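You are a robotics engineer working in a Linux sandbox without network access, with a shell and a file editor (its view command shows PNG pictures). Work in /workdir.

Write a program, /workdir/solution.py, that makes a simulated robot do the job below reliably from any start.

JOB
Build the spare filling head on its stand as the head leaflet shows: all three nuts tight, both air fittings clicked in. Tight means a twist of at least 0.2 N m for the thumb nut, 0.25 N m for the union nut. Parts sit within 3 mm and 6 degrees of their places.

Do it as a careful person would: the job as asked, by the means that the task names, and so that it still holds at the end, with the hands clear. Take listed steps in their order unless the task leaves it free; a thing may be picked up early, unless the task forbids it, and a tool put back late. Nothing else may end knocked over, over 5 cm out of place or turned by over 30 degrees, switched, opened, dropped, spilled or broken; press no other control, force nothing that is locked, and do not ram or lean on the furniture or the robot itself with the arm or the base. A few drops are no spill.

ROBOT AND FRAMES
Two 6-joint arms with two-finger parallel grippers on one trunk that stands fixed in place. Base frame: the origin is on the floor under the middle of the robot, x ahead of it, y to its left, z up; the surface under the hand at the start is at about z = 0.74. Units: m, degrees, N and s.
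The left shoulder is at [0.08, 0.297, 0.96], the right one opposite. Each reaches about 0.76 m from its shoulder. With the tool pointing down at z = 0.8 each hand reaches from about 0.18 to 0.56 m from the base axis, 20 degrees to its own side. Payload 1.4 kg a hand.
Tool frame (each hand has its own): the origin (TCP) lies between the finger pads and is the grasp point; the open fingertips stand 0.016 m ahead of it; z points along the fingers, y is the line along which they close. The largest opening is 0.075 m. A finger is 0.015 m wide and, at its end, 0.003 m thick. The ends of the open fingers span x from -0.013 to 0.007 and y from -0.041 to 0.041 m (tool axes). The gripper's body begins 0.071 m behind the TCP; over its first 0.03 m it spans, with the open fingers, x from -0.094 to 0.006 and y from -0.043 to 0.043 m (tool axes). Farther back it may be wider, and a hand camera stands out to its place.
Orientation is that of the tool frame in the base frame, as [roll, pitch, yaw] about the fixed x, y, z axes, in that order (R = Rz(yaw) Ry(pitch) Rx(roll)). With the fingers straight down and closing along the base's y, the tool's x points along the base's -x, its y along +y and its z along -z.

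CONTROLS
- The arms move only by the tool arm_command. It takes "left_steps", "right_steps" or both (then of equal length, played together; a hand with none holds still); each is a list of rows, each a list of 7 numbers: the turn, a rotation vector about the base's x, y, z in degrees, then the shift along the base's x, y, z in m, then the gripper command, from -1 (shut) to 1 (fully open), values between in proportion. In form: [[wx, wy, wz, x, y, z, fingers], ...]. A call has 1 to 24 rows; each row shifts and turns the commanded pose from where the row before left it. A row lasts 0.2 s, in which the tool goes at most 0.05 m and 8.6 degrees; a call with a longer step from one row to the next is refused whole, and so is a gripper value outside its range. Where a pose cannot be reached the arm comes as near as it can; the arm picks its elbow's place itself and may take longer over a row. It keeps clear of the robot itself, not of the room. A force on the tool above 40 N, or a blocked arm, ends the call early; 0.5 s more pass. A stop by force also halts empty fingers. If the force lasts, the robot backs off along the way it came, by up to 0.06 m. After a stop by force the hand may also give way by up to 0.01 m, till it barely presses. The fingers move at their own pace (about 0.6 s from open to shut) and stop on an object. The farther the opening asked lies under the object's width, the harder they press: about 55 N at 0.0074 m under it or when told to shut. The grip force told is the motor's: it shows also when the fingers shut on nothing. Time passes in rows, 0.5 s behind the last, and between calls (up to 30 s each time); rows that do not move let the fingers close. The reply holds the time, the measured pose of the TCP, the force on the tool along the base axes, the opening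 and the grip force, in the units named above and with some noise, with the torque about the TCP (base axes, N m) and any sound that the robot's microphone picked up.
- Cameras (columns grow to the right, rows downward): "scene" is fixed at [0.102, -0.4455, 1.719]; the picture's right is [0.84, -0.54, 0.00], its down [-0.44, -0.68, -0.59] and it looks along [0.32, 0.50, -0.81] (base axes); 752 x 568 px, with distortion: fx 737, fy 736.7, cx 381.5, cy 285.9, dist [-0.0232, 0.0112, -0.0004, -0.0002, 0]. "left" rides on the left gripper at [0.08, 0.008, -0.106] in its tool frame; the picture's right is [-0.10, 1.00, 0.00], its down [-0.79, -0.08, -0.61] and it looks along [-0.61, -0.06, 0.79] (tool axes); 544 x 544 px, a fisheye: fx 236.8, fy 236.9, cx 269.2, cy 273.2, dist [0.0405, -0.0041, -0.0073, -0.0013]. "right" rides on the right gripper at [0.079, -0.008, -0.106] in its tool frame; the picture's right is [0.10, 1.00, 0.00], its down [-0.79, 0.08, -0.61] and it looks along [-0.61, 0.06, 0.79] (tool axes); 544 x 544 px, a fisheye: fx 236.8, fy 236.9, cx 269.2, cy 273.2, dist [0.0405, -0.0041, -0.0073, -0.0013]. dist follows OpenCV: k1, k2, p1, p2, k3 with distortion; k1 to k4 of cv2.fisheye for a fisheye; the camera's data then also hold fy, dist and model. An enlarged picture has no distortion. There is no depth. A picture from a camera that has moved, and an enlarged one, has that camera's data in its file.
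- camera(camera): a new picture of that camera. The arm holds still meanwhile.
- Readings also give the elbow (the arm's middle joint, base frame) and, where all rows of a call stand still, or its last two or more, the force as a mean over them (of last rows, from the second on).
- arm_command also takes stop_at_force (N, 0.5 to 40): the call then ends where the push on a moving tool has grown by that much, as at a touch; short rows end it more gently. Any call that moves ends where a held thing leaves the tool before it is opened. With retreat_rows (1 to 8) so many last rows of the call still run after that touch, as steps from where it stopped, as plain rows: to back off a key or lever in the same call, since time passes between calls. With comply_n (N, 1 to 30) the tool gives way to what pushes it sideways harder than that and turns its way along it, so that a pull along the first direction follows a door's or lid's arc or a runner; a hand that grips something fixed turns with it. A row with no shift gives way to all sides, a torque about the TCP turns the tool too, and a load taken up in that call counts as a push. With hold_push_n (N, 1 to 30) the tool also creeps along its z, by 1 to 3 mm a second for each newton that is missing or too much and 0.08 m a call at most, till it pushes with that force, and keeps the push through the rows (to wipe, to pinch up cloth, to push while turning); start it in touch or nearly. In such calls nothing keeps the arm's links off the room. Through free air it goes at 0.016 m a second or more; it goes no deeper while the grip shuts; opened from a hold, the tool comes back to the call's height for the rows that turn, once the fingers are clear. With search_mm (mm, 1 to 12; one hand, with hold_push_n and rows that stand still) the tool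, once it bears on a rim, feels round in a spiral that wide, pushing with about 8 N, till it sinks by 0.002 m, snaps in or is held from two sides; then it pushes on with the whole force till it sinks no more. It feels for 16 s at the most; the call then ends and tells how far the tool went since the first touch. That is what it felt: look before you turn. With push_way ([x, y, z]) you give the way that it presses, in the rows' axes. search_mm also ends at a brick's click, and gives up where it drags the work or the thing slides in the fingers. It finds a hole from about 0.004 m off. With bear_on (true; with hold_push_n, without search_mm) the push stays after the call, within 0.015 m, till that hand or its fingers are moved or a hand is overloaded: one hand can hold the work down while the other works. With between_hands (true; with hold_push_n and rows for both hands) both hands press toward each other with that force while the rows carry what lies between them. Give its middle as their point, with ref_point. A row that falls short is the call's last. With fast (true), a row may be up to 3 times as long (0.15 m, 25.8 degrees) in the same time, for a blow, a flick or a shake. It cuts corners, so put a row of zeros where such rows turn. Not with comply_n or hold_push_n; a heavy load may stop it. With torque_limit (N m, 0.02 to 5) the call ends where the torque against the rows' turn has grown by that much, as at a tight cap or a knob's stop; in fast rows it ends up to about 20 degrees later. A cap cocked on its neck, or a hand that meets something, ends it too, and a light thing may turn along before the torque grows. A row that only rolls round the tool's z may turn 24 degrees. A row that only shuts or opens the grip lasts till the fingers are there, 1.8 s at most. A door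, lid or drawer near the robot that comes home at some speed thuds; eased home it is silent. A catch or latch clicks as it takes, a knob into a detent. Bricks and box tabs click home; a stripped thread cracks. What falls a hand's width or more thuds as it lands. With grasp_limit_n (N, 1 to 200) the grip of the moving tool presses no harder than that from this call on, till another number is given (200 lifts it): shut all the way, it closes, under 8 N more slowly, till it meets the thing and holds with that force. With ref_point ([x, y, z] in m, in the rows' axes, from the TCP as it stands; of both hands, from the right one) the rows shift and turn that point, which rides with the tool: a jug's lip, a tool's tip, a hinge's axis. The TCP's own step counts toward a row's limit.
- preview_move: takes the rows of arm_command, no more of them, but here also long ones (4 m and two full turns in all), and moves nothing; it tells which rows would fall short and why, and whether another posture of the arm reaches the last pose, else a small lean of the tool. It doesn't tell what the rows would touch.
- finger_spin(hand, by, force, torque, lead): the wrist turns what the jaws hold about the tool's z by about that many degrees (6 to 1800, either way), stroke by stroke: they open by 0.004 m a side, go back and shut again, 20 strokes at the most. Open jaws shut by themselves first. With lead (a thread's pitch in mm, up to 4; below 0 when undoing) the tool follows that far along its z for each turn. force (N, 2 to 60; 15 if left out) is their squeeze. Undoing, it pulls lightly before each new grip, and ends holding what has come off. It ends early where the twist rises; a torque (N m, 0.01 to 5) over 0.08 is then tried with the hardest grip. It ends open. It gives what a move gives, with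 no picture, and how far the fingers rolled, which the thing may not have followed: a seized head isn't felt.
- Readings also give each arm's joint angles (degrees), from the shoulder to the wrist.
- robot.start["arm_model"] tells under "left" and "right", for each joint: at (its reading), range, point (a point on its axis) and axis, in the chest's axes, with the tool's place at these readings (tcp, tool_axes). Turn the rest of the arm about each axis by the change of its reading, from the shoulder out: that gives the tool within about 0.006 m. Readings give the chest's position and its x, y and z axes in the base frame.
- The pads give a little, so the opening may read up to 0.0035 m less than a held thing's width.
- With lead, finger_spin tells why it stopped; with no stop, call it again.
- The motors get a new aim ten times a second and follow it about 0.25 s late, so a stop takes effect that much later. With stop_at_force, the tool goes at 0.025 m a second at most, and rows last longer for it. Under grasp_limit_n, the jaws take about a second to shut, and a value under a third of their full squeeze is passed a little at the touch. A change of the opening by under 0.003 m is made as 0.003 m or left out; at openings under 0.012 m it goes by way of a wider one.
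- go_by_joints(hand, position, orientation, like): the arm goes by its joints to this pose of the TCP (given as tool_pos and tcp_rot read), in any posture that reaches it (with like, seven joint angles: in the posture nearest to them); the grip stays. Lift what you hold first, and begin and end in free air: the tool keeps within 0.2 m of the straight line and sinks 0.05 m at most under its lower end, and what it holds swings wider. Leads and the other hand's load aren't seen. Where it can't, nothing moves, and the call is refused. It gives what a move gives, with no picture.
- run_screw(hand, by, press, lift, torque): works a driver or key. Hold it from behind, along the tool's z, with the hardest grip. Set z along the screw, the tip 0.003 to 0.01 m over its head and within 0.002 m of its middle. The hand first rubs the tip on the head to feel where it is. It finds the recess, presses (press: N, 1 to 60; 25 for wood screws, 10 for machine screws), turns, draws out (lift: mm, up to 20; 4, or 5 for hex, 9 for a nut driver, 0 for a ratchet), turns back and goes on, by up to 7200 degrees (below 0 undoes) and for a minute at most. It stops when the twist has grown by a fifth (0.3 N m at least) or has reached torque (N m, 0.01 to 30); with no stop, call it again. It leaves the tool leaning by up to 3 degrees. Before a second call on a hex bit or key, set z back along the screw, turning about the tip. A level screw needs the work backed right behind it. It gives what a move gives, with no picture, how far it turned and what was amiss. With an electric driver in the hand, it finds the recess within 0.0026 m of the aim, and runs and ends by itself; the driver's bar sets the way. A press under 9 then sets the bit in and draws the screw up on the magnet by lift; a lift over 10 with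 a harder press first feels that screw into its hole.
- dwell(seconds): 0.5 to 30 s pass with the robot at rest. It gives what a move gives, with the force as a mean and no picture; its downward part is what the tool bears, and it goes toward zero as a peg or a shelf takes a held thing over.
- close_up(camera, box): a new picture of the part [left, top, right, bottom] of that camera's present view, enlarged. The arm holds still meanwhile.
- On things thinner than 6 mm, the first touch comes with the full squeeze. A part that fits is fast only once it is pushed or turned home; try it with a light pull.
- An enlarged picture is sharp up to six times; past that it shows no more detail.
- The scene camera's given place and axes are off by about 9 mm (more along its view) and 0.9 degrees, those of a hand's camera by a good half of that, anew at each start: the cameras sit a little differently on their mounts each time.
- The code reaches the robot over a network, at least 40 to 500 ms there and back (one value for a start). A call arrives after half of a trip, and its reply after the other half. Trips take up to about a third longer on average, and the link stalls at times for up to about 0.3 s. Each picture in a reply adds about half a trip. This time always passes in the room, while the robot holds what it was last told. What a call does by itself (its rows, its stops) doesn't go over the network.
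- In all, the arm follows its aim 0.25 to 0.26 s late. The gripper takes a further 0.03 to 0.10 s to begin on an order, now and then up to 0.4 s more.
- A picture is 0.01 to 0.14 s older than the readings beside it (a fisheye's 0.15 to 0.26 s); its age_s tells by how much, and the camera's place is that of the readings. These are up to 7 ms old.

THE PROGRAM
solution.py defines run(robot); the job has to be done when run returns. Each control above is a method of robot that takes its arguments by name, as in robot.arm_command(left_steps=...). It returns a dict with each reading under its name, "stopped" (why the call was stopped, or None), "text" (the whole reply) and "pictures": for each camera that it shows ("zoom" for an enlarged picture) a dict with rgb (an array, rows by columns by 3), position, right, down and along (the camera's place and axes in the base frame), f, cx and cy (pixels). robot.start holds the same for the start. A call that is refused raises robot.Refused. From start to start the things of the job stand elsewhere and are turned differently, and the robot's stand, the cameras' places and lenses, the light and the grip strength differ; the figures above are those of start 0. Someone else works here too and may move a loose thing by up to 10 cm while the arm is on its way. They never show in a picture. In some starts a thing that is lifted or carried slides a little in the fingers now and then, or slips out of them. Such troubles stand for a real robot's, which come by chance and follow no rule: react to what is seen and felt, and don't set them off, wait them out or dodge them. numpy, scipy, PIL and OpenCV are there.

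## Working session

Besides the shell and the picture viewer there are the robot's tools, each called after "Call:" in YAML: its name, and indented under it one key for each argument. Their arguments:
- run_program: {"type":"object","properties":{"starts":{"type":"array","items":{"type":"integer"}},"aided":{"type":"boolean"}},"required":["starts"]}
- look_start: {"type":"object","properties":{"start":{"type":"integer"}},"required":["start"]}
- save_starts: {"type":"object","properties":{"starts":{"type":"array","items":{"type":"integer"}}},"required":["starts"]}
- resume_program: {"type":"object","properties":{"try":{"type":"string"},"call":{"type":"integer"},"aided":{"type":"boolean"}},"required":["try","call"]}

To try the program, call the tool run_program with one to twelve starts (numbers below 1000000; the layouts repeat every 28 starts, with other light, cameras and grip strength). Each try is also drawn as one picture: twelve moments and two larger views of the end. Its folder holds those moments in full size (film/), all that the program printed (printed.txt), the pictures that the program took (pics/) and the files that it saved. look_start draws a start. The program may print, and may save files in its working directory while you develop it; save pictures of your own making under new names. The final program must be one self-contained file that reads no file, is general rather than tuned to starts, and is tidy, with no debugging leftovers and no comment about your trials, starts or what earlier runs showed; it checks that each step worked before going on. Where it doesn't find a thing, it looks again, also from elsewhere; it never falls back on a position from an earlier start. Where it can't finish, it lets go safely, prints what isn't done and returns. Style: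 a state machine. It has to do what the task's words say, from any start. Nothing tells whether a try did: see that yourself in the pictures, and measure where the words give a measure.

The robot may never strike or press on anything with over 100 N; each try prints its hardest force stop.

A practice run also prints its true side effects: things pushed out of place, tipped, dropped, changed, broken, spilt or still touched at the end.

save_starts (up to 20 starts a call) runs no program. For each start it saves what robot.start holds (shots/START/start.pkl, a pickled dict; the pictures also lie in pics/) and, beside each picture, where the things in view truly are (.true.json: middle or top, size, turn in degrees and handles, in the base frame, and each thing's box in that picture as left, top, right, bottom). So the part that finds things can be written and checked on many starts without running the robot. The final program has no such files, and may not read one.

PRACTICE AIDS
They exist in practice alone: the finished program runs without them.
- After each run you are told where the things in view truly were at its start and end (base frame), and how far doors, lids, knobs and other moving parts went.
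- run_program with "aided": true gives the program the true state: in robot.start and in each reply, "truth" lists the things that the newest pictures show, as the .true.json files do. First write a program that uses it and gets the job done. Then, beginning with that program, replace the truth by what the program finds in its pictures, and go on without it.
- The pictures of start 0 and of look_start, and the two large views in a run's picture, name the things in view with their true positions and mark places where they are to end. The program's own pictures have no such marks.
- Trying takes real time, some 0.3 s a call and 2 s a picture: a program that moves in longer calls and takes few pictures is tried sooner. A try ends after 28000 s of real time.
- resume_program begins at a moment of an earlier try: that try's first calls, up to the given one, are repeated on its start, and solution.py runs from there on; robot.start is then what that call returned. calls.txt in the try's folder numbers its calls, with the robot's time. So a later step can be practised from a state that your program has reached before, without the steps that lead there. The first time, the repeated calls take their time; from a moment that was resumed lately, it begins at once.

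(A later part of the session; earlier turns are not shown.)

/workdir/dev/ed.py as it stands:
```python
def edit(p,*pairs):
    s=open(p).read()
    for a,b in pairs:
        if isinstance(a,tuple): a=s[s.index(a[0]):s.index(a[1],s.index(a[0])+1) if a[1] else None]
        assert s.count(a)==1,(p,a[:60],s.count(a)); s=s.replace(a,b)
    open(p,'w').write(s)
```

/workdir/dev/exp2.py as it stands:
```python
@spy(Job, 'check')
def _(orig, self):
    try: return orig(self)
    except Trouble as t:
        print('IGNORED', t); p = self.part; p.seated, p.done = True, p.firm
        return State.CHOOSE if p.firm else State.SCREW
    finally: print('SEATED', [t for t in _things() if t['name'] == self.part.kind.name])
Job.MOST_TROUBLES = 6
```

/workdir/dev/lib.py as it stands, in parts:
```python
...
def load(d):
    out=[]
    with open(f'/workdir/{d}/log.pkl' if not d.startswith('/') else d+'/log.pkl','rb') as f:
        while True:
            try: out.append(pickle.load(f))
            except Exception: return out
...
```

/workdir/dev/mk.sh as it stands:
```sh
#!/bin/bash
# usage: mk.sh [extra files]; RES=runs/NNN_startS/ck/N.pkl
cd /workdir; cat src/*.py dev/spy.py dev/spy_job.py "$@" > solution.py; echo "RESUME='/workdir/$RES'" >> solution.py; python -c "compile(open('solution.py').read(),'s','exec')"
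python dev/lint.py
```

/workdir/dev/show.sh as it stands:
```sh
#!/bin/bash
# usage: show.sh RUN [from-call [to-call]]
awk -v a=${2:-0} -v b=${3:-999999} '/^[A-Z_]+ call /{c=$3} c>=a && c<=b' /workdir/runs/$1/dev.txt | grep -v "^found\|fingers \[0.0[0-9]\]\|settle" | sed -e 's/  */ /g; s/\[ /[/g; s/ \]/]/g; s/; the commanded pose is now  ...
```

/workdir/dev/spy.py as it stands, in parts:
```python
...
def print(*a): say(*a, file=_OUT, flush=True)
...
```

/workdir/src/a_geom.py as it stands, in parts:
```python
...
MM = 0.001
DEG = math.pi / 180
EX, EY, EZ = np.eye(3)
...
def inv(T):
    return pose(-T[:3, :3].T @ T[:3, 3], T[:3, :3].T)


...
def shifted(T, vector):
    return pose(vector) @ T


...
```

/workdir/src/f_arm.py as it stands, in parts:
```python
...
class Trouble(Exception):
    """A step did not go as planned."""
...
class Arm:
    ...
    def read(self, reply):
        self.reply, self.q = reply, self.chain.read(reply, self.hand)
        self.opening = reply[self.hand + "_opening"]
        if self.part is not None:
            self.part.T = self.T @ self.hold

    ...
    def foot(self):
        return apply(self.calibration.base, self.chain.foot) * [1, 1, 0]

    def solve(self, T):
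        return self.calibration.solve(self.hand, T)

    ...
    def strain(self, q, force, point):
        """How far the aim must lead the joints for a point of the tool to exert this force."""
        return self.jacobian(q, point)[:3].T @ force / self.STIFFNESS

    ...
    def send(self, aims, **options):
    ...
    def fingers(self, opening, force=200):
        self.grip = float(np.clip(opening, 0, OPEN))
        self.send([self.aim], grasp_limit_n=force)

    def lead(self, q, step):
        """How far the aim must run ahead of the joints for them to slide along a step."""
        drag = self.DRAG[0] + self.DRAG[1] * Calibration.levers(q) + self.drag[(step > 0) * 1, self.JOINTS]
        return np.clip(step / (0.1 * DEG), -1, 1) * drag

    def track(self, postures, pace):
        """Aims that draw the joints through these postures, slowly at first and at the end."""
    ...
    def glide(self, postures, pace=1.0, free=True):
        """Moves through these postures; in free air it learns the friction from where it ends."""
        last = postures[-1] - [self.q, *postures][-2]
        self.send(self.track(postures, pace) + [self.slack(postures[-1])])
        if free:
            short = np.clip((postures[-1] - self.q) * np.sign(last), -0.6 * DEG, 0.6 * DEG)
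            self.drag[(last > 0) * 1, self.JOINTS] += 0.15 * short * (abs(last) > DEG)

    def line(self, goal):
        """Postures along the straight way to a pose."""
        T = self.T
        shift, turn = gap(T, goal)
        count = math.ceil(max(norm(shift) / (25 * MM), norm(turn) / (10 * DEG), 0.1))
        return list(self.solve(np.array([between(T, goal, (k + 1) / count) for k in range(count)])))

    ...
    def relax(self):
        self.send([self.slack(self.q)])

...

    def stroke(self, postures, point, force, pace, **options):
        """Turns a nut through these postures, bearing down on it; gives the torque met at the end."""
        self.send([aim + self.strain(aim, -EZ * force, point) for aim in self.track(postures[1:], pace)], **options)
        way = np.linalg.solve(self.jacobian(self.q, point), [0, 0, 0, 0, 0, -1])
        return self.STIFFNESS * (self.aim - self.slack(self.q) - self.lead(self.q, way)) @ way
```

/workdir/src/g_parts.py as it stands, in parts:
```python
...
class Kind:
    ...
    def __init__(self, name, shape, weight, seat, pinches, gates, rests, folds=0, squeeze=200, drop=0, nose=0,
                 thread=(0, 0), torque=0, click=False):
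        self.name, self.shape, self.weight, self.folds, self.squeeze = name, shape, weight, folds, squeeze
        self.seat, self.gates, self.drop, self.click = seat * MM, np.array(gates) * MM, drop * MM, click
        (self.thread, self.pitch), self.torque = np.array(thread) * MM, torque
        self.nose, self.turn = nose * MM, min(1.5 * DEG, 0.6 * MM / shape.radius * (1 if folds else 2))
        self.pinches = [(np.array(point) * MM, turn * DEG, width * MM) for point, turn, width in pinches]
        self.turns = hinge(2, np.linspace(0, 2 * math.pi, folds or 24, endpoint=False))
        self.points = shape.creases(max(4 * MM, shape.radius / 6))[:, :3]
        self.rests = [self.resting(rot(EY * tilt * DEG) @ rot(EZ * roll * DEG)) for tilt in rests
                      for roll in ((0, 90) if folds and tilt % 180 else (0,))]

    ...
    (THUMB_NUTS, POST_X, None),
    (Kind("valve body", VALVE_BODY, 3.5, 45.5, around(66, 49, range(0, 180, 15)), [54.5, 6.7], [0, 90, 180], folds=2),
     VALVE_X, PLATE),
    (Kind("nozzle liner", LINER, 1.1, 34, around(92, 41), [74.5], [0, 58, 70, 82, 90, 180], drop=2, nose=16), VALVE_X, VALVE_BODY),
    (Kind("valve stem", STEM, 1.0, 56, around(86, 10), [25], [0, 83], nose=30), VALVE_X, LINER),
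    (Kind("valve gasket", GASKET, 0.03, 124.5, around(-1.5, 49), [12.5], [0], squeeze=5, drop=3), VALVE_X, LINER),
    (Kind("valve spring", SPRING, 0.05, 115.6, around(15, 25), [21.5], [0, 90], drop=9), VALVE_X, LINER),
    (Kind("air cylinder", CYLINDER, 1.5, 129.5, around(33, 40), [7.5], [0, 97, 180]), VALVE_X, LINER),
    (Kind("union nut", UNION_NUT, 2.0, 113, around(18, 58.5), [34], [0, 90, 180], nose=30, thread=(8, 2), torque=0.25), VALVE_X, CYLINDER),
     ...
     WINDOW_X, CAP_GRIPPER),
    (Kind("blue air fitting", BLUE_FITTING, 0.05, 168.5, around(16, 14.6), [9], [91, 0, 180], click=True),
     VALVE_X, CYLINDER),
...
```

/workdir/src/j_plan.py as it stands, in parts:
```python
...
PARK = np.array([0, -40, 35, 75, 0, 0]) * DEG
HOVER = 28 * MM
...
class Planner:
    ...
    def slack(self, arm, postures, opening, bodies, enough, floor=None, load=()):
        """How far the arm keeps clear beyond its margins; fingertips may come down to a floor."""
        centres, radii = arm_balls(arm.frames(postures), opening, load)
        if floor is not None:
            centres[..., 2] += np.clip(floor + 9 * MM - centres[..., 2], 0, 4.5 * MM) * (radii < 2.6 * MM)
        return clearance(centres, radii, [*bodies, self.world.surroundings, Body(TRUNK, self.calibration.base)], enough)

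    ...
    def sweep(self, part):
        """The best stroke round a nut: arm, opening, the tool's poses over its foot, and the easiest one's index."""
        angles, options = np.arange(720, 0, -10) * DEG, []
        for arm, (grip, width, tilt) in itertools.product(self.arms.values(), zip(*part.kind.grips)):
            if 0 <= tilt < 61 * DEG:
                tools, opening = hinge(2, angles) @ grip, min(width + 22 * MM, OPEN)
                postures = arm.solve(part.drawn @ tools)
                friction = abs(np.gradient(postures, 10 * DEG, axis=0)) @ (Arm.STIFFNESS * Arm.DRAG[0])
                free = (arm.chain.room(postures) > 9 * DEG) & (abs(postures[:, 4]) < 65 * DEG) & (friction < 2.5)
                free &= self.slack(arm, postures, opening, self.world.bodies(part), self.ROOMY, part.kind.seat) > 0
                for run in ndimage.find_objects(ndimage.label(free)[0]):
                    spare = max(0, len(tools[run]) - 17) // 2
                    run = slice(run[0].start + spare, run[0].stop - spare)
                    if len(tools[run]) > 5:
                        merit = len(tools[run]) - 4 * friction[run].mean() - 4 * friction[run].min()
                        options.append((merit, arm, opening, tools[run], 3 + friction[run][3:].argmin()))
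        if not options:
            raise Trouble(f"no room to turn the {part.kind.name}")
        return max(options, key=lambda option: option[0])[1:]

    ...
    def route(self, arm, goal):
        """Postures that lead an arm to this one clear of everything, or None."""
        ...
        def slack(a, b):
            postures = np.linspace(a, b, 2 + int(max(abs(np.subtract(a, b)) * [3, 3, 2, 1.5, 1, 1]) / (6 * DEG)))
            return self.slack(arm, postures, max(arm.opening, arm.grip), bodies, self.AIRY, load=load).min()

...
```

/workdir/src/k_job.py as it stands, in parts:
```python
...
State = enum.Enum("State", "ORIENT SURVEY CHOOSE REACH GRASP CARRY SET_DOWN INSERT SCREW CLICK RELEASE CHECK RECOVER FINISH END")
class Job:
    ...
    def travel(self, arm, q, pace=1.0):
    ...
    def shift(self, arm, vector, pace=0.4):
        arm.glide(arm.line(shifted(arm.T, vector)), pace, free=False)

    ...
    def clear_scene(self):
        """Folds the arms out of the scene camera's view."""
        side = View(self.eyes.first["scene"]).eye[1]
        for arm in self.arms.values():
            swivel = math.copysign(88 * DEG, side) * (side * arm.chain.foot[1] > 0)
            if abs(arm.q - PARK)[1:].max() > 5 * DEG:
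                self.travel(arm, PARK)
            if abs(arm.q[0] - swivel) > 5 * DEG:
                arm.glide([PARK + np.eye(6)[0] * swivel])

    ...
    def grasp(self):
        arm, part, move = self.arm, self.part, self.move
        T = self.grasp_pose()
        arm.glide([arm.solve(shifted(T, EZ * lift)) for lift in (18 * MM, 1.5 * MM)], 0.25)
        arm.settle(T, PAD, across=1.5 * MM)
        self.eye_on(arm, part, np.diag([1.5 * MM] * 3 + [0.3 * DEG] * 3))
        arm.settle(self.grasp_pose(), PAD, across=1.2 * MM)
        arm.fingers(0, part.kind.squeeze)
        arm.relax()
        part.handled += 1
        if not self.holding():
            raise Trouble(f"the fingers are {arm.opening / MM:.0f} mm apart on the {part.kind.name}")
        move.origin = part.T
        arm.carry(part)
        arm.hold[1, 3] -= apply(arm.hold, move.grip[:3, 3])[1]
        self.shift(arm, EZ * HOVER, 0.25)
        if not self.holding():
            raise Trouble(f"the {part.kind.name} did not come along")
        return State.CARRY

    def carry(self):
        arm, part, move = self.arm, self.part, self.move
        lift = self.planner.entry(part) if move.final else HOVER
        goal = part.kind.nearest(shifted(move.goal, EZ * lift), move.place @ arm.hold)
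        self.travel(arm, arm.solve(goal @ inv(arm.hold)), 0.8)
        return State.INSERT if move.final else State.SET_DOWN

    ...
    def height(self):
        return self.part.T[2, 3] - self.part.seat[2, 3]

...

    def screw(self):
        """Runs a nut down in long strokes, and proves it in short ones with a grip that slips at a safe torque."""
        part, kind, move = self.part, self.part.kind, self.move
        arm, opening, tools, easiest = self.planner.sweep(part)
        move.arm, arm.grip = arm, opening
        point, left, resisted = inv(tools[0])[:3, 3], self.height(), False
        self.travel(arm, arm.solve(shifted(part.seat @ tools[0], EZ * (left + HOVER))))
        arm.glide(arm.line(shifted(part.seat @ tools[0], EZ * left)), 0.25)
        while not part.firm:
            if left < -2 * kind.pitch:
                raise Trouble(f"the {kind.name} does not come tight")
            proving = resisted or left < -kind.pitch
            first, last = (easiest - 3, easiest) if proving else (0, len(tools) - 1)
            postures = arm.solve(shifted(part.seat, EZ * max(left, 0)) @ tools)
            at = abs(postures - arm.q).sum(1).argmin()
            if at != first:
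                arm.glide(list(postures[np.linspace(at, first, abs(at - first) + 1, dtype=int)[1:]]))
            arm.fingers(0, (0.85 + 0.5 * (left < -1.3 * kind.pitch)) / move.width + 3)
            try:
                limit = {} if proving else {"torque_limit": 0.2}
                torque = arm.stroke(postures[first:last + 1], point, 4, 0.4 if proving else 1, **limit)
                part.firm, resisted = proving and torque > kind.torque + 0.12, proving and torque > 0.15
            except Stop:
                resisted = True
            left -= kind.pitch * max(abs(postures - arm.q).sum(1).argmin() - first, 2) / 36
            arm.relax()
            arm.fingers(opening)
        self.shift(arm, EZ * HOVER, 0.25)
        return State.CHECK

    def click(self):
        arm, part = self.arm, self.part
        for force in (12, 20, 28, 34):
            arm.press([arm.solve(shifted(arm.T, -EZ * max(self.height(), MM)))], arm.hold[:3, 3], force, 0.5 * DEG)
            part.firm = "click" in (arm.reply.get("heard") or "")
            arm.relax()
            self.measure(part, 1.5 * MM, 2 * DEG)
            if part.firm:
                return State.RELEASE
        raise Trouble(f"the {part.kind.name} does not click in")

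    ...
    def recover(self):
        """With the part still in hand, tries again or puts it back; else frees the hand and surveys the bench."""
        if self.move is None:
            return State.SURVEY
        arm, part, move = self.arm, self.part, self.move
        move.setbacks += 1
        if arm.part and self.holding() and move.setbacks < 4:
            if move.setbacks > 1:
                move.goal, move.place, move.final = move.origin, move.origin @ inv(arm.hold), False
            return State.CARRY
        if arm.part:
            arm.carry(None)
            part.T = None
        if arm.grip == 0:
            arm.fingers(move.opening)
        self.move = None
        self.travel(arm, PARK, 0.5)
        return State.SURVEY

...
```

```bash
cd /workdir; cat dev/ed.py; python - <<'E'
exec(open('/workdir/dev/ed.py').read())
edit('src/k_job.py',
(('    def screw(self):','    def click(self):'),
'''    def screw(self):
        """Runs a nut down with a grip that slips at a safe torque; once the nut resists, it grips harder."""
        part, kind, move = self.part, self.part.kind, self.move
        arm, opening, tools = self.planner.sweep(part)
        move.arm, move.opening, arm.grip = arm, opening, opening
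        point, left, torque, proofs = inv(tools[0])[:3, 3], self.height(), 0, 0
        postures = arm.solve(shifted(part.seat, EZ * left) @ tools)
        self.travel(arm, arm.solve(shifted(part.seat @ tools[0], EZ * (left + HOVER))))
        arm.glide(arm.line(shifted(part.seat @ tools[0], EZ * left)), 0.25)
        idle = arm.stroke(postures, point, 0)
        while proofs < 2:
            if left < -2 * kind.pitch:
                raise Trouble(f"the {kind.name} does not come tight")
            proving = torque > 0.1
            postures = arm.solve(shifted(part.seat, EZ * max(left, 0)) @ tools[-6 * proving:])
            arm.glide(list(postures[-2::-1]))
            arm.fingers(0, (0.85 + 0.6 * proving) / move.width + 3)
            torque = arm.stroke(postures, point, 4) - idle
            proofs = proofs + 1 if proving and torque > kind.torque + 0.03 else 0
            left -= kind.pitch * (len(postures) - 1) / 36
            arm.relax()
            arm.fingers(opening)
        part.firm = True
        self.shift(arm, EZ * HOVER, 0.25)
        return State.CHECK

'''),
("arm.fingers(0, part.kind.squeeze)","arm.fingers((move.width - 1.2 * MM) * part.kind.soft, part.kind.squeeze)"),
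("        if arm.grip == 0:\n","        if arm.grip < move.width:\n"),
('''        for arm in self.arms.values():
            way = self.planner.route(arm, PARK)
''','''        for arm in self.arms.values():
            arm.carry(None)
            arm.fingers(max(arm.grip, arm.opening + 10 * MM))
            way = self.planner.route(arm, PARK)
'''))
edit('src/f_arm.py',
(('    def stroke(self','        return self.STIFFNESS * (self.aim'),
'''    def stroke(self, postures, point, force):
        """Turns a nut through these postures, bearing down on it; gives the torque read at the end."""
        self.send([aim + self.strain(aim, -EZ * force, point) for aim in self.track(postures[1:], 1)])
'''),
("        return self.STIFFNESS * (self.aim - self.slack(self.q) - self.lead(self.q, way)) @ way",'        return self.reply[self.hand + "_moment"][2]'))
edit('src/j_plan.py',
("arm, opening, the tool's poses over its foot, and the easiest one's index.","the arm, its opening and the tool's poses over the nut's foot."),
("tools[run], 3 + friction[run][3:].argmin()))","tools[run]))"),
("(friction < 2.5)","(friction < 3.5)"),
("len(tools[run]) - 4 * friction[run].mean() - 4 * friction[run].min()","len(tools[run]) - 5 * friction[run].mean()"))
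edit('src/g_parts.py',
("thread=(0, 0), torque=0, click=False):","thread=(0, 0), torque=0, click=False, soft=False):"),
("(self.thread, self.pitch), self.torque = np.array(thread) * MM, torque","(self.thread, self.pitch), self.torque, self.soft = np.array(thread) * MM, torque, soft"),
("3.5, 45.5,","3.5, 45.3,"),("1.1, 34,","1.1, 33,"),("1.0, 56,","1.0, 54.5,"),("0.03, 124.5,","0.03, 124,"),("[12.5], [0], squeeze=5, drop=3)","[12], [0], drop=3, soft=True)"),
("0.05, 115.6,","0.05, 114.1,"),("[21.5]","[22]"),("1.5, 129.5,","1.5, 129,"),("[7.5], [0, 97","[7], [0, 97"),("0.05, 168.5","0.05, 168"))
E
sed -n '/def stroke/,$p' src/f_arm.py; RES=runs/021_start0/ck/1086.pkl dev/mk.sh dev/exp2.py
```

```text
def edit(p,*pairs):
    s=open(p).read()
    for a,b in pairs:
        if isinstance(a,tuple): a=s[s.index(a[0]):s.index(a[1],s.index(a[0])+1) if a[1] else None]
        assert s.count(a)==1,(p,a[:60],s.count(a)); s=s.replace(a,b)
    open(p,'w').write(s)
    def stroke(self, postures, point, force):
        """Turns a nut through these postures, bearing down on it; gives the torque read at the end."""
        self.send([aim + self.strain(aim, -EZ * force, point) for aim in self.track(postures[1:], 1)])
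        return self.reply[self.hand + "_moment"][2]
```

Call:
resume_program:
  try: "021_start0"
  call: 1086
  aided: true

```text
start 0: the program ran to its end; ended at 2215 s after 316 calls; force stops 2, the hardest at 41 N; side effects: none; picture: runs/022_start0/film.png
truly, at the start (base frame, m): drip dish middle [0.557, -0.096, 0.749], turned 171.0 degrees; buffer middle [0.402, 0.273, 0.746], turned -84.0 degrees; buffer middle [0.493, 0.273, 0.746], turned 1.0 degrees; carrier plate middle [0.313, 0.089, 0.748], turned -92.0 degrees; valve body middle [0.429, -0.318, 0.779], turned 57.0 degrees; nozzle liner middle [0.53, 0.497, 0.791], turned -167.0 degrees; valve stem middle [0.285, 0.477, 0.789], turned -171.0 degrees; valve spring middle [0.448, -0.021, 0.753], turned -109.0 degrees; valve gasket middle [0.355, -0.17, 0.75], turned -90.0 degrees; air cylinder middle [0.547, -0.222, 0.764], turned 103.0 degrees; cap gripper middle [0.585, 0.17, 0.78], turned -110.0 degrees; photo eye middle [0.382, 0.212, 0.763], turned -123.0 degrees; thumb nut middle [0.42, 0.085, 0.75], turned -170.0 degrees; thumb nut middle [0.436, 0.173, 0.75], turned -118.0 degrees; union nut middle [0.621, -0.345, 0.757], turned -31.0 degrees; blue air fitting middle [0.431, 0.22, 0.748], turned -166.0 degrees
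truly, at the end (base frame, m): drip dish middle [0.515, 0.085, 0.757], turned -90.0 degrees; buffer middle [0.515, 0.005, 0.824], turned -114.0 degrees; buffer middle [0.515, 0.235, 0.824], turned -97.0 degrees; carrier plate middle [0.515, 0.12, 0.838], turned -90.0 degrees; valve body middle [0.515, 0.086, 0.824], turned 90.0 degrees; nozzle liner middle [0.515, 0.085, 0.824], turned 137.0 degrees; valve stem middle [0.514, 0.084, 0.844], turned 101.0 degrees; valve spring middle [0.517, 0.084, 0.867], turned 172.0 degrees; valve gasket middle [0.515, 0.085, 0.866], turned -60.0 degrees; air cylinder middle [0.515, 0.086, 0.893], turned 141.0 degrees; cap gripper middle [0.585, 0.17, 0.78], turned -110.0 degrees; photo eye middle [0.382, 0.212, 0.763], turned -123.0 degrees; thumb nut middle [0.515, 0.235, 0.85], turned -154.0 degrees; thumb nut middle [0.515, 0.005, 0.85], turned -132.0 degrees; union nut middle [0.515, 0.086, 0.871], turned -4.0 degrees; blue air fitting middle [0.431, 0.22, 0.748], turned -166.0 degrees
done 13 troubles 6 cpu 41
```

```bash
cd /workdir; W=200 dev/show.sh 022_start0 | grep -v "^ reg\|^ found\|fingers \[0. [0-9]" | head -150
```

```text
REACH call 1086 t 1702.3 cpu 2 valve gasket left final cost 0.2 tilt 30
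 eye_on #1 True sup 0.56/312 [0.8 2.5 1.0] [1.0 -0.8 -0.0] true-est [-0.8 -2.7 -1.5] tilt 0 yaw -90 foot 8
GRASP call 1091 t 1710.5 cpu 3
 eye_on #2 True sup 0.57/419 [1.0 -0.6 -0.1] [-0.1 0.2 0.] true-est [-1.8 -2.1 -1.4] tilt 0 yaw -90 foot 8
 fingers [0.0 200.] 47.9 0.5
CARRY call 1105 t 1726.9 cpu 3
INSERT call 1106 t 1731.5 cpu 3
 measure #3 l 0.53/1495 0.2|r 0.62/1146 1.0|s 0.60/713 0.9 sup 0.29/526 moved [-7.9 -4.0 -9.0] [-4.0 3.7 -0.0] off [-1.2 -0.2 21.5] [-0.0 0.2 0.] true-est [257.2 -155.5 -138.1] tilt 0 yaw -79 foot 8
INSERT: the valve gasket is not seen where it should be
RECOVER call 1110 t 1735.0 cpu 5
CARRY call 1110 t 1735.0 cpu 5
INSERT call 1111 t 1738.5 cpu 5
 measure #4 l 0.53/1490 0.3|r 0.62/1146 1.0|s 0.60/719 1.1 sup 0.30/536 moved [-7.7 -4.5 -8.9] [-4.0 3.6 0.0] off [-9.3 -4.5 12.6] [-4.1 3.9 0.] true-est [265.2 -151.4 -129.1] tilt 0 yaw -79 foot 8
 measure #5 l 0.56/1453 0.2|r 0.61/1177 1.2|s 0.60/672 0.7 sup 0.19/624 moved [-0.5 -2.6 -4.1] [-2.6 -0.1 -0.] off [0.0 0.9 16.1] [-0.3 0.2 -0.] true-est [255.9 -156.6 -132.6] tilt 0 yaw -79 foot 8
INSERT: the valve gasket is not seen where it should be
RECOVER call 1123 t 1747.2 cpu 7
CARRY call 1123 t 1747.2 cpu 7
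SET_DOWN call 1125 t 1756.6 cpu 8
 eye_on #6 False sup 0.06/302 [2.8 -1.2 2.9] [1.3 1.3 0.] true-est [2.5 4.7 -25.2] tilt 0 yaw -79 foot 8
 press [1.5] [] F [-0.1, 0.6, 1.6] off [252.4 -160.2 -123.6] [0.5 0.3 0.] true-est [0.6 5.5 9.2] tilt 6 yaw -79 foot 6
RELEASE call 1127 t 1759.4 cpu 8
CHOOSE call 1130 t 1763.3 cpu 8
REACH call 1130 t 1763.3 cpu 8 valve gasket right final cost 0.2 tilt 35
 eye_on #7 True sup 0.54/289 [-7.1 7.9 -0.4] [-0.0 0.5 0.1] true-est [1.5 -0.3 -0.9] tilt 0 yaw -83 foot 8
GRASP call 1135 t 1773.0 cpu 10
 eye_on #8 True sup 0.64/432 [-1.4 -0.2 -0.1] [-0.4 0.3 0.] true-est [2.9 -0. -0.8] tilt 0 yaw -83 foot 8
 fingers [0.0 200.] 47.9 0.2
CARRY call 1156 t 1806.2 cpu 10
INSERT call 1158 t 1814.4 cpu 10
 measure #9 l 0.59/1282 1.0|r 0.61/1527 1.2|s 0.62/468 0.6 sup 0.60/492 moved [1.8 -0.2 -0.6] [0.6 -0.4 0.0] off [4.0 -0.7 13.7] [0.1 -1.3 -0.] true-est [0. -0.9 -0.2] tilt 1 yaw -61 foot 137
 measure #10 l 0.59/1303 0.8|r 0.62/1512 1.5|s 0.62/457 0.6 sup 0.58/489 moved [-0.2 -0.0 0.5] [0.0 0.3 -0.] off [-0.3 0.4 16.0] [0.3 0.1 0.] true-est [0.4 -0.2 -0.6] tilt 0 yaw -61 foot 140
 press [1] [0.] F [-2.9, -2.8, 1.6] off [1.3 -0.0 4.6] [-0.5 -0.6 -0.] true-est [-0.3 -0.7 0.8] tilt 1 yaw -61 foot 129
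 press [2] [0.] F [5.2, 1.8, 2.6] off [-1.7 -0.9 5.1] [0.1 0.1 0.] true-est [1.7 0.3 -0.6] tilt 0 yaw -61 foot 128
 press [5] [0.6] F [-5.2, -2.8, 7.9] off [1.7 0.7 1.8] [-0.1 -0.4 -0.] true-est [-1.7 -1.4 2.7] tilt 0 yaw -61 foot 128
RELEASE call 1173 t 1834.4 cpu 13
CHECK call 1176 t 1839.3 cpu 13
 measure #11 l 0.55/1584 1.2|r 0.63/1395 0.9|s 0.63/561 0.7 sup 0.67/451 moved [0.2 -0.3 -0.3] [0.1 -0.4 -0.0] off [0.2 -0.3 -0.3] [0.1 -0.4 -0.] true-est [0.7 -0.4 -0.1] tilt 0 yaw -60 foot 124
SEATED [{'name': 'valve gasket', 'centre': [0.514, 0.085, 0.866], 'size': [0.049, 0.049, 0.005], 'yaw': -60.0, 'tilt': 0, 'foot_top_z': [0.864, 0.869]}]
CHOOSE call 1179 t 1839.3 cpu 14
REACH call 1179 t 1839.3 cpu 14 valve spring left final cost 2.1 tilt 30
 eye_on #12 True sup 0.62/486 [-0.4 3.1 -2.3] [0.1 -0.7 -0.1] true-est [-0.1 -3.7 2.6] tilt 0 yaw -109 foot 0
GRASP call 1185 t 1851.8 cpu 15
 eye_on #13 True sup 0.62/485 [-0.4 0.4 0.6] [0.7 -0.0 0.0] true-est [0.3 -4.1 1.9] tilt 0 yaw -109 foot 0
CARRY call 1192 t 1861.4 cpu 16
INSERT call 1193 t 1865.9 cpu 16
 measure #14 l 0.61/1158 1.0|r 0.61/1052 1.7|s 0.60/1019 1.2 sup 0.46/566 moved [-2.8 -1.2 0.5] [1.8 2.4 -0.2] off [-4.7 -1.6 46.2] [1.5 3.0 -0.] true-est [2.1 -1.7 1.9] tilt 2 yaw -158 foot 162
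 measure #15 l 0.62/1384 0.4|r 0.61/1164 1.5|s 0.62/950 1.0 sup 0.44/602 moved [-0.7 -0.0 0.1] [-0.1 1.0 0.] off [-1. 0.6 25.9] [0.0 1.1 0.] true-est [1.7 -1.3 2.2] tilt 2 yaw -158 foot 141
 measure #16 l 0.61/1391 0.5|r 0.62/1164 1.4|s 0.62/949 1.0 sup 0.45/602 moved [0.4 -0.3 0.0] [-0.4 -0.7 0.0] off [0.6 0.0 26.3] [-0.4 0.0 0.] true-est [1.4 -0.9 1.8] tilt 3 yaw -158 foot 142
 press [1] [0.] F [-3.0, 0.9, 1.3] off [0.0 -1.7 16.3] [-1.6 0.5 0.] true-est [1.8 -1.3 2.8] tilt 3 yaw -158 foot 132
 press [2] [0.] F [6.8, -3.1, 1.2] off [-2.4 1.0 4.7] [0.1 0.4 -0.] true-est [2.3 -1.8 2.4] tilt 2 yaw -158 foot 120
RELEASE call 1216 t 1889.5 cpu 19
CHECK call 1219 t 1898.0 cpu 19
 measure #17 l 0.52/1646 0.2|r 0.57/1470 1.0|s 0.57/994 1.3 sup 0.11/463 moved [-2.9 1.6 5.3] [0.1 0.2 0.] off [0. 0. 0.] [0. -0. 0.] true-est [-0. -0.7 24.2] tilt 3 yaw -157 foot 137
IGNORED the valve spring is not seen where it should be
SEATED [{'name': 'valve spring', 'centre': [0.514, 0.086, 0.891], 'size': [0.025, 0.025, 0.026], 'yaw': -157.0, 'tilt': 3, 'foot_top_z': [0.877, 0.905]}]
CHOOSE call 1222 t 1898.0 cpu 20
REACH call 1222 t 1898.0 cpu 21 air cylinder right final cost 0.4 tilt 40
 eye_on #18 True sup 0.63/374 [-0. -1.4 -1.2] [0.2 -0.3 0.3] true-est [0.3 0.9 1.2] tilt 0 yaw 103 foot 0
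GRASP call 1226 t 1902.5 cpu 22
 eye_on #19 True sup 0.64/530 [0.6 0.2 0.4] [-0.0 0.0 0.] true-est [-0.4 0.6 0.8] tilt 0 yaw 103 foot 0
CARRY call 1233 t 1912.6 cpu 22
INSERT call 1235 t 1922.8 cpu 22
 measure #20 l 0.55/1148 1.2|r 0.57/1411 2.2|s 0.61/431 0.4 sup 0.47/662 moved [-0.8 -2.1 0.6] [0.1 0.1 -0.4] off [-2.2 0.0 28.1] [1.2 0.9 0.] true-est [-0.1 -0.2 -0.1] tilt 1 yaw 140 foot 156
 measure #21 l 0.63/1136 0.6|r 0.62/1343 1.3|s 0.63/413 0.6 sup 0.52/810 moved [0.5 0.7 -1.0] [0.2 -0.1 -0.0] off [1.0 0.2 6.0] [-0.0 -0.0 0.] true-est [-0. 0.1 -0.] tilt 1 yaw 140 foot 135
 measure #22 l 0.59/1256 0.7|r 0.61/1365 0.7|s 0.61/396 0.6 sup 0.54/750 moved [0.9 0.6 0.3] [-0.0 -0.0 -0.0] off [0.6 1.2 13.7] [0.2 -0.1 0.] true-est [0.4 0.1 0.2] tilt 0 yaw 140 foot 142
 measure #23 l 0.61/1212 0.7|r 0.61/1332 1.6|s 0.61/390 0.6 sup 0.56/753 moved [-1.3 -1.2 -0.1] [-0.0 -0.0 -0.0] off [-1.2 -0.7 10.6] [-0.2 0.3 -0.] true-est [0.1 -0.1 -0.6] tilt 1 yaw 141 foot 139
 measure #24 l 0.62/1215 0.6|r 0.61/1350 1.4|s 0.61/391 0.6 sup 0.55/782 moved [0.0 -0.1 -0.0] [-0.0 -0. -0.0] off [-0.2 0.2 10.5] [0.0 -0.0 0.] true-est [0.2 0. -0.5] tilt 0 yaw 141 foot 139
 press [1] [0.] F [-0.8, -1.0, 0.6] off [0.0 -1.3 2.1] [-0.5 -0.6 -0.] true-est [0.2 0.4 0.8] tilt 1 yaw 141 foot 132
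 press [2] [0.] F [5.4, 4.4, 2.4] off [1.3 1.4 0.1] [-0.2 0.2 -0.] true-est [-0.5 -0.2 -0.1] tilt 0 yaw 141 foot 129
RELEASE call 1268 t 1954.1 cpu 28
CHECK call 1271 t 1958.4 cpu 28
 measure #25 l 0.67/1110 1.0|r 0.61/1241 0.8|s 0.63/387 0.5 sup 0.46/842 moved [0.2 0.8 -0.3] [0.1 -0.1 -0.1] off [0.3 0.8 -0.3] [0.1 -0.1 0.] true-est [-0.2 -0.5 0.3] tilt 0 yaw 141 foot 129
SEATED [{'name': 'air cylinder', 'centre': [0.515, 0.086, 0.893], 'size': [0.049, 0.049, 0.048], 'yaw': 141.0, 'tilt': 0, 'foot_top_z': [0.869, 0.917]}]
CHOOSE call 1274 t 1958.4 cpu 29
REACH call 1274 t 1958.4 cpu 29 union nut right final cost 0.4 tilt 40
 eye_on #26 True sup 0.62/379 [-1.2 -6.3 -0.5] [-0.0 -0.6 0.0] true-est [1.2 4.5 0.7] tilt 0 yaw -31 foot 0
GRASP call 1278 t 1964.8 cpu 30
 eye_on #27 True sup 0.64/370 [-0.1 0.2 -0.2] [-0.1 0.0 -0.] true-est [1.3 4.2 0.9] tilt 0 yaw -31 foot 0
CARRY call 1285 t 1974.7 cpu 30
INSERT call 1287 t 1981.0 cpu 31
 measure #28 l 0.57/828 0.7|r 0.56/1260 1.3|s 0.61/348 0.4 sup 0.55/551 moved [-1.0 2.2 -1.8] [0.8 -0.1 -0.0] off [0.8 3.7 57.6] [-0.0 -0.9 -0.] true-est [0.3 -0.2 0.5] tilt 1 yaw 11 foot 170
 measure #29 l 0.69/1050 1.6|r 0.57/1443 1.2 sup 0.56/617 moved [0.4 -0.1 -0.3] [0.1 -0.4 -0.0] off [1.2 -0.0 29.7] [-0.5 -1.2 -0.] true-est [-1. -0.6 0.4] tilt 2 yaw 11 foot 142
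 measure #30 l 0.69/1049 1.4|r 0.59/1462 1.2 sup 0.57/605 moved [-0.4 -0.6 -0.0] [-0.0 -0.0 0.0] off [0.5 0.0 29.2] [-0.8 -0.7 -0.] true-est [-0.5 -0.7 -0.1] tilt 2 yaw 11 foot 142
 measure #31 l 0.69/1065 1.5|r 0.58/1459 1.2 sup 0.55/594 moved [0.0 -0.0 -0.1] [-0.0 -0.0 -0.] off [0.6 -0.1 29.2] [-0.8 -0.7 -0.] true-est [-0.6 -0.6 -0.1] tilt 2 yaw 11 foot 142
 measure #32 l 0.68/1071 1.2|r 0.58/1463 1.0 sup 0.57/550 moved [-0.1 -0.1 0.1] [0.0 -0.1 -0.0] off [0.9 -0.4 26.8] [-0.8 -0.9 0.] true-est [-0.9 -0.2 0.3] tilt 2 yaw 11 foot 139
 measure #33 l 0.66/1104 1.3|r 0.59/1404 0.7 sup 0.65/721 moved [-0.0 0.1 0.3] [0.2 0.7 -0.0] off [-0.4 -1.0 34.0] [-0.7 0.0 0.] true-est [-0.8 -0.6 0.1] tilt 2 yaw 11 foot 146
 measure #34 l 0.67/1120 1.0|r 0.59/1411 1.3 sup 0.55/601 moved [1.1 0.8 0.7] [-0.0 -0.1 -0.0] off [1.3 0.9 40.6] [-0.1 -0.6 0.] true-est [-0.3 -0.4 -0.5] tilt 1 yaw 11 foot 153
 press [1] [0.] F [-4.4, -3.8, 0.2] off [2.3 -0.1 31.1] [-0.9 -1.2 -0.] true-est [-1.1 -0.6 0.9] tilt 2 yaw 11 foot 144
 press [2] [0.] F [7.3, 5.0, 1.6] off [0.0 -0.9 6.0] [-0.2 -0.2 -0.] true-est [-0.1 0.4 -0.9] tilt 0 yaw 11 foot 118
RELEASE call 1313 t 2009.3 cpu 37
CHECK call 1316 t 2013.3 cpu 37
 measure #35 l 0.65/1116 1.0|r 0.64/1402 0.5|s 0.67/415 0.5 sup 0.49/661 moved [0.6 -0.1 -3.1] [0.1 -0.6 -1.3] off [0.8 -0.0 4.8] [0.1 -0.6 0.] true-est [-0.8 -0.4 0.3] tilt 0 yaw 11 foot 118
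SEATED [{'name': 'union nut', 'centre': [0.515, 0.086, 0.875], 'size': [0.059, 0.059, 0.034], 'yaw': 11.0, 'tilt': 0, 'foot_top_z': [0.858, 0.892]}]
SCREW call 1319 t 2013.3 cpu 38
 stroke l 0.0 11/11 M 0.0 tilt 0 yaw 11 foot 118
 stroke l 0.1 11/11 M 0.1 tilt 0 yaw -97 foot 118
 stroke l 0.1 11/11 M 0.1 tilt 0 yaw 153 foot 117
 stroke l 0.1 11/11 M 0.1 tilt 0 yaw 44 foot 117
 stroke l 0.0 11/11 M 0.0 tilt 0 yaw -65 foot 116
 stroke l 0.1 11/11 M 0.1 tilt 0 yaw -174 foot 116
 stroke l 0.0 11/11 M 0.0 tilt 0 yaw 77 foot 115
 stroke l 0.1 11/11 M 0.1 tilt 0 yaw -32 foot 115
 stroke l 0.1 11/11 M 0.1 tilt 0 yaw -142 foot 114
 stroke l 0.1 5/5 M 0.1 tilt 0 yaw 169 foot 114
 stroke l 0.1 11/11 M 0.1 tilt 0 yaw 60 foot 114
 stroke l 0.6 11/11 M 0.6 tilt 0 yaw -2 foot 114
 stroke l 0.6 5/5 M 0.6 tilt 0 yaw -5 foot 114
 stroke l 0.5 5/5 M 0.5 tilt 0 yaw -5 foot 114
CHECK call 1391 t 2197.5 cpu 39
 measure #36 l 0.61/801 3.7|r 0.64/1363 2.9|s 0.55/1481 0.3 sup 0.57/635 moved [0.1 0.3 0.3] [0.4 0.0 0.1] off [0.1 0.4 0.3] [0.4 0.0 0.] true-est [0.6 -0.8 0.7] tilt 0 yaw -5 foot 114
SEATED [{'name': 'union nut', 'centre': [0.515, 0.085, 0.871], 'size': [0.059, 0.059, 0.034], 'yaw': -5.0, 'tilt': 0, 'foot_top_z': [0.854, 0.888]}]
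CHOOSE call 1394 t 2197.5 cpu 40
REACH call 1394 t 2197.5 cpu 40 photo eye left final cost 0.2 tilt 20
 !! 1395 {'stopped': 'stopped in row 18 (left hand): the force on the tool passed its limit at 40 N (the readings are from after the stop)'}
REACH: the left arm stopped in row 18 (left hand): the force on the tool passed its limit at 40 N (the readings are from after the stop)
RECOVER call 1396 t 2204.3 cpu 41
 !! 1397 {'stopped': 'stopped in row 9 (left hand): the force on the tool passed its limit at 41 N (the readings are from after the stop)'}
RECOVER: the left arm stopped in row 9 (left hand): the force on the tool passed its limit at 41 N (the readings are from after the stop)
FINISH call 1398 t 2207.3 cpu 41
```

```bash
cd /workdir; ls runs/022_start0/film; python - <<'E'
exec(open('dev/lib.py').read())
L=load('runs/022_start0')
S=[it for it in L if it[0]=='send']
for it in S[-8:]:
    print(it[1],it[2],'q0',it[3]/DEG,'\n   ->',it[6]/DEG,'aim',it[5][-1]/DEG,len(it[5]),it[7][it[2]+'_wrist_force'],it[7][it[2]+'_tool_pos'])
for it in L:
    if it[0]=='glide': G=it
for it in [i for i in L if i[0]=='glide'][-4:]: print(it[1],it[3]/DEG)
print(S[-1][7]['right_joint angles'],S[-1][7]['left_joint angles'])
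ims=[cv2.imread('runs/022_start0/ov/%03d.jpg'%i) for i in (16,17,36)]
cv2.imwrite('dev/o.png',np.vstack(ims))
E
```

```text
00_0s.png
01_61s.png
02_147s.png
03_234s.png
04_364s.png
05_566s.png
06_866s.png
07_1065s.png
08_1311s.png
09_1618s.png
10_1903s.png
11_2215s.png
fingers left q0 [-23.69  56.47 -47.26  71.95 -14.22  51.29] 
   -> [-23.72  56.31 -46.98  71.82 -14.21  51.22] aim [-23.59  56.49 -47.68  72.42 -14.38  51.32] 1 [-0.4, -0.5, -0.2] [0.516, 0.0914, 0.881]
glide left q0 [-23.72  56.31 -46.98  71.82 -14.21  51.22] 
   -> [-23.72  58.23 -56.28  79.4  -14.23  51.24] aim [-23.72  58.39 -57.87  80.38 -14.3   51.22] 12 [-0.3, 0.0, -0.9] [0.5154, 0.0916, 0.9056]
glide left q0 [-23.72  58.23 -56.28  79.4  -14.23  51.24] 
   -> [-21.72  25.21   9.04  16.81 -11.13  14.2 ] aim [-15.49  18.55  33.1   21.19   0.45   3.72] 24 [2.8, -1.5, 0.0] [0.5034, 0.1002, 0.8976]
glide left q0 [-21.72  25.21   9.04  16.81 -11.13  14.2 ] 
   -> [-21.28  24.63   5.96  23.94 -10.09  13.53] aim [  0.   -40.15  34.79  75.08   0.     0.  ] 33 [1.7, -0.9, -0.7] [0.4964, 0.1097, 0.907]
fingers left q0 [-21.28  24.63   5.96  23.94 -10.09  13.53] 
   -> [-21.32  24.65   5.92  23.97 -10.07  13.51] aim [-21.38  24.19   5.91  24.21 -10.09  13.6 ] 1 [-0.1, 0.5, -1.4] [0.4963, 0.1094, 0.907]
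glide left q0 [-21.32  24.65   5.92  23.97 -10.07  13.51] 
   -> [ -0.1  -39.99  35.15  75.11   0.29  -0.78] aim [  0.   -40.15  34.79  75.08   0.     0.  ] 19 [-1.0, -1.3, -1.1] [0.1891, 0.3, 1.0016]
fingers right q0 [  0.   -40.38  36.31  74.37  -0.09   0.2 ] 
   -> [  0.   -40.38  36.31  74.37  -0.09   0.2 ] aim [  0.   -40.15  34.79  75.08   0.     0.  ] 1 [-0.7, -0.2, 0.2] [0.1887, -0.3001, 0.9972]
glide right q0 [  0.   -40.38  36.31  74.37  -0.09   0.2 ] 
   -> [ -0.3  -40.39  35.9   75.08   0.04  -0.49] aim [  0.   -40.15  34.79  75.08   0.     0.  ] 6 [-0.1, 2.0, 1.4] [0.1869, -0.3009, 0.9988]
left [[-23.88  53.09 -41.88  67.49 -12.22  43.17]
 [-24.19  51.21 -38.27  63.42  -9.46  32.96]
 [-24.54  49.87 -35.71  60.39  -6.33  22.92]
 [-24.93  49.02 -34.07  58.39  -2.93  13.02]
 [-25.33  48.63 -33.3   57.41   0.63   3.21]]
left [[-23.72  57.05 -51.57  75.67 -14.21  51.22]
 [-23.72  58.54 -57.65  80.25 -14.21  51.22]]
left [[-21.32  23.33   1.95  29.27 -10.07  13.51]
 [-21.32  22.4   -3.64  35.78 -10.07  13.51]
 [  0.   -40.    35.    75.     0.     0.  ]]
right [[  0. -40.  35.  75.   0.   0.]]
[-0.3, -40.4, 0.0, 125.9, 75.1, 90.0, -0.5] [0.1, -40.0, 0.0, 125.1, 75.1, 90.3, 0.8]
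```

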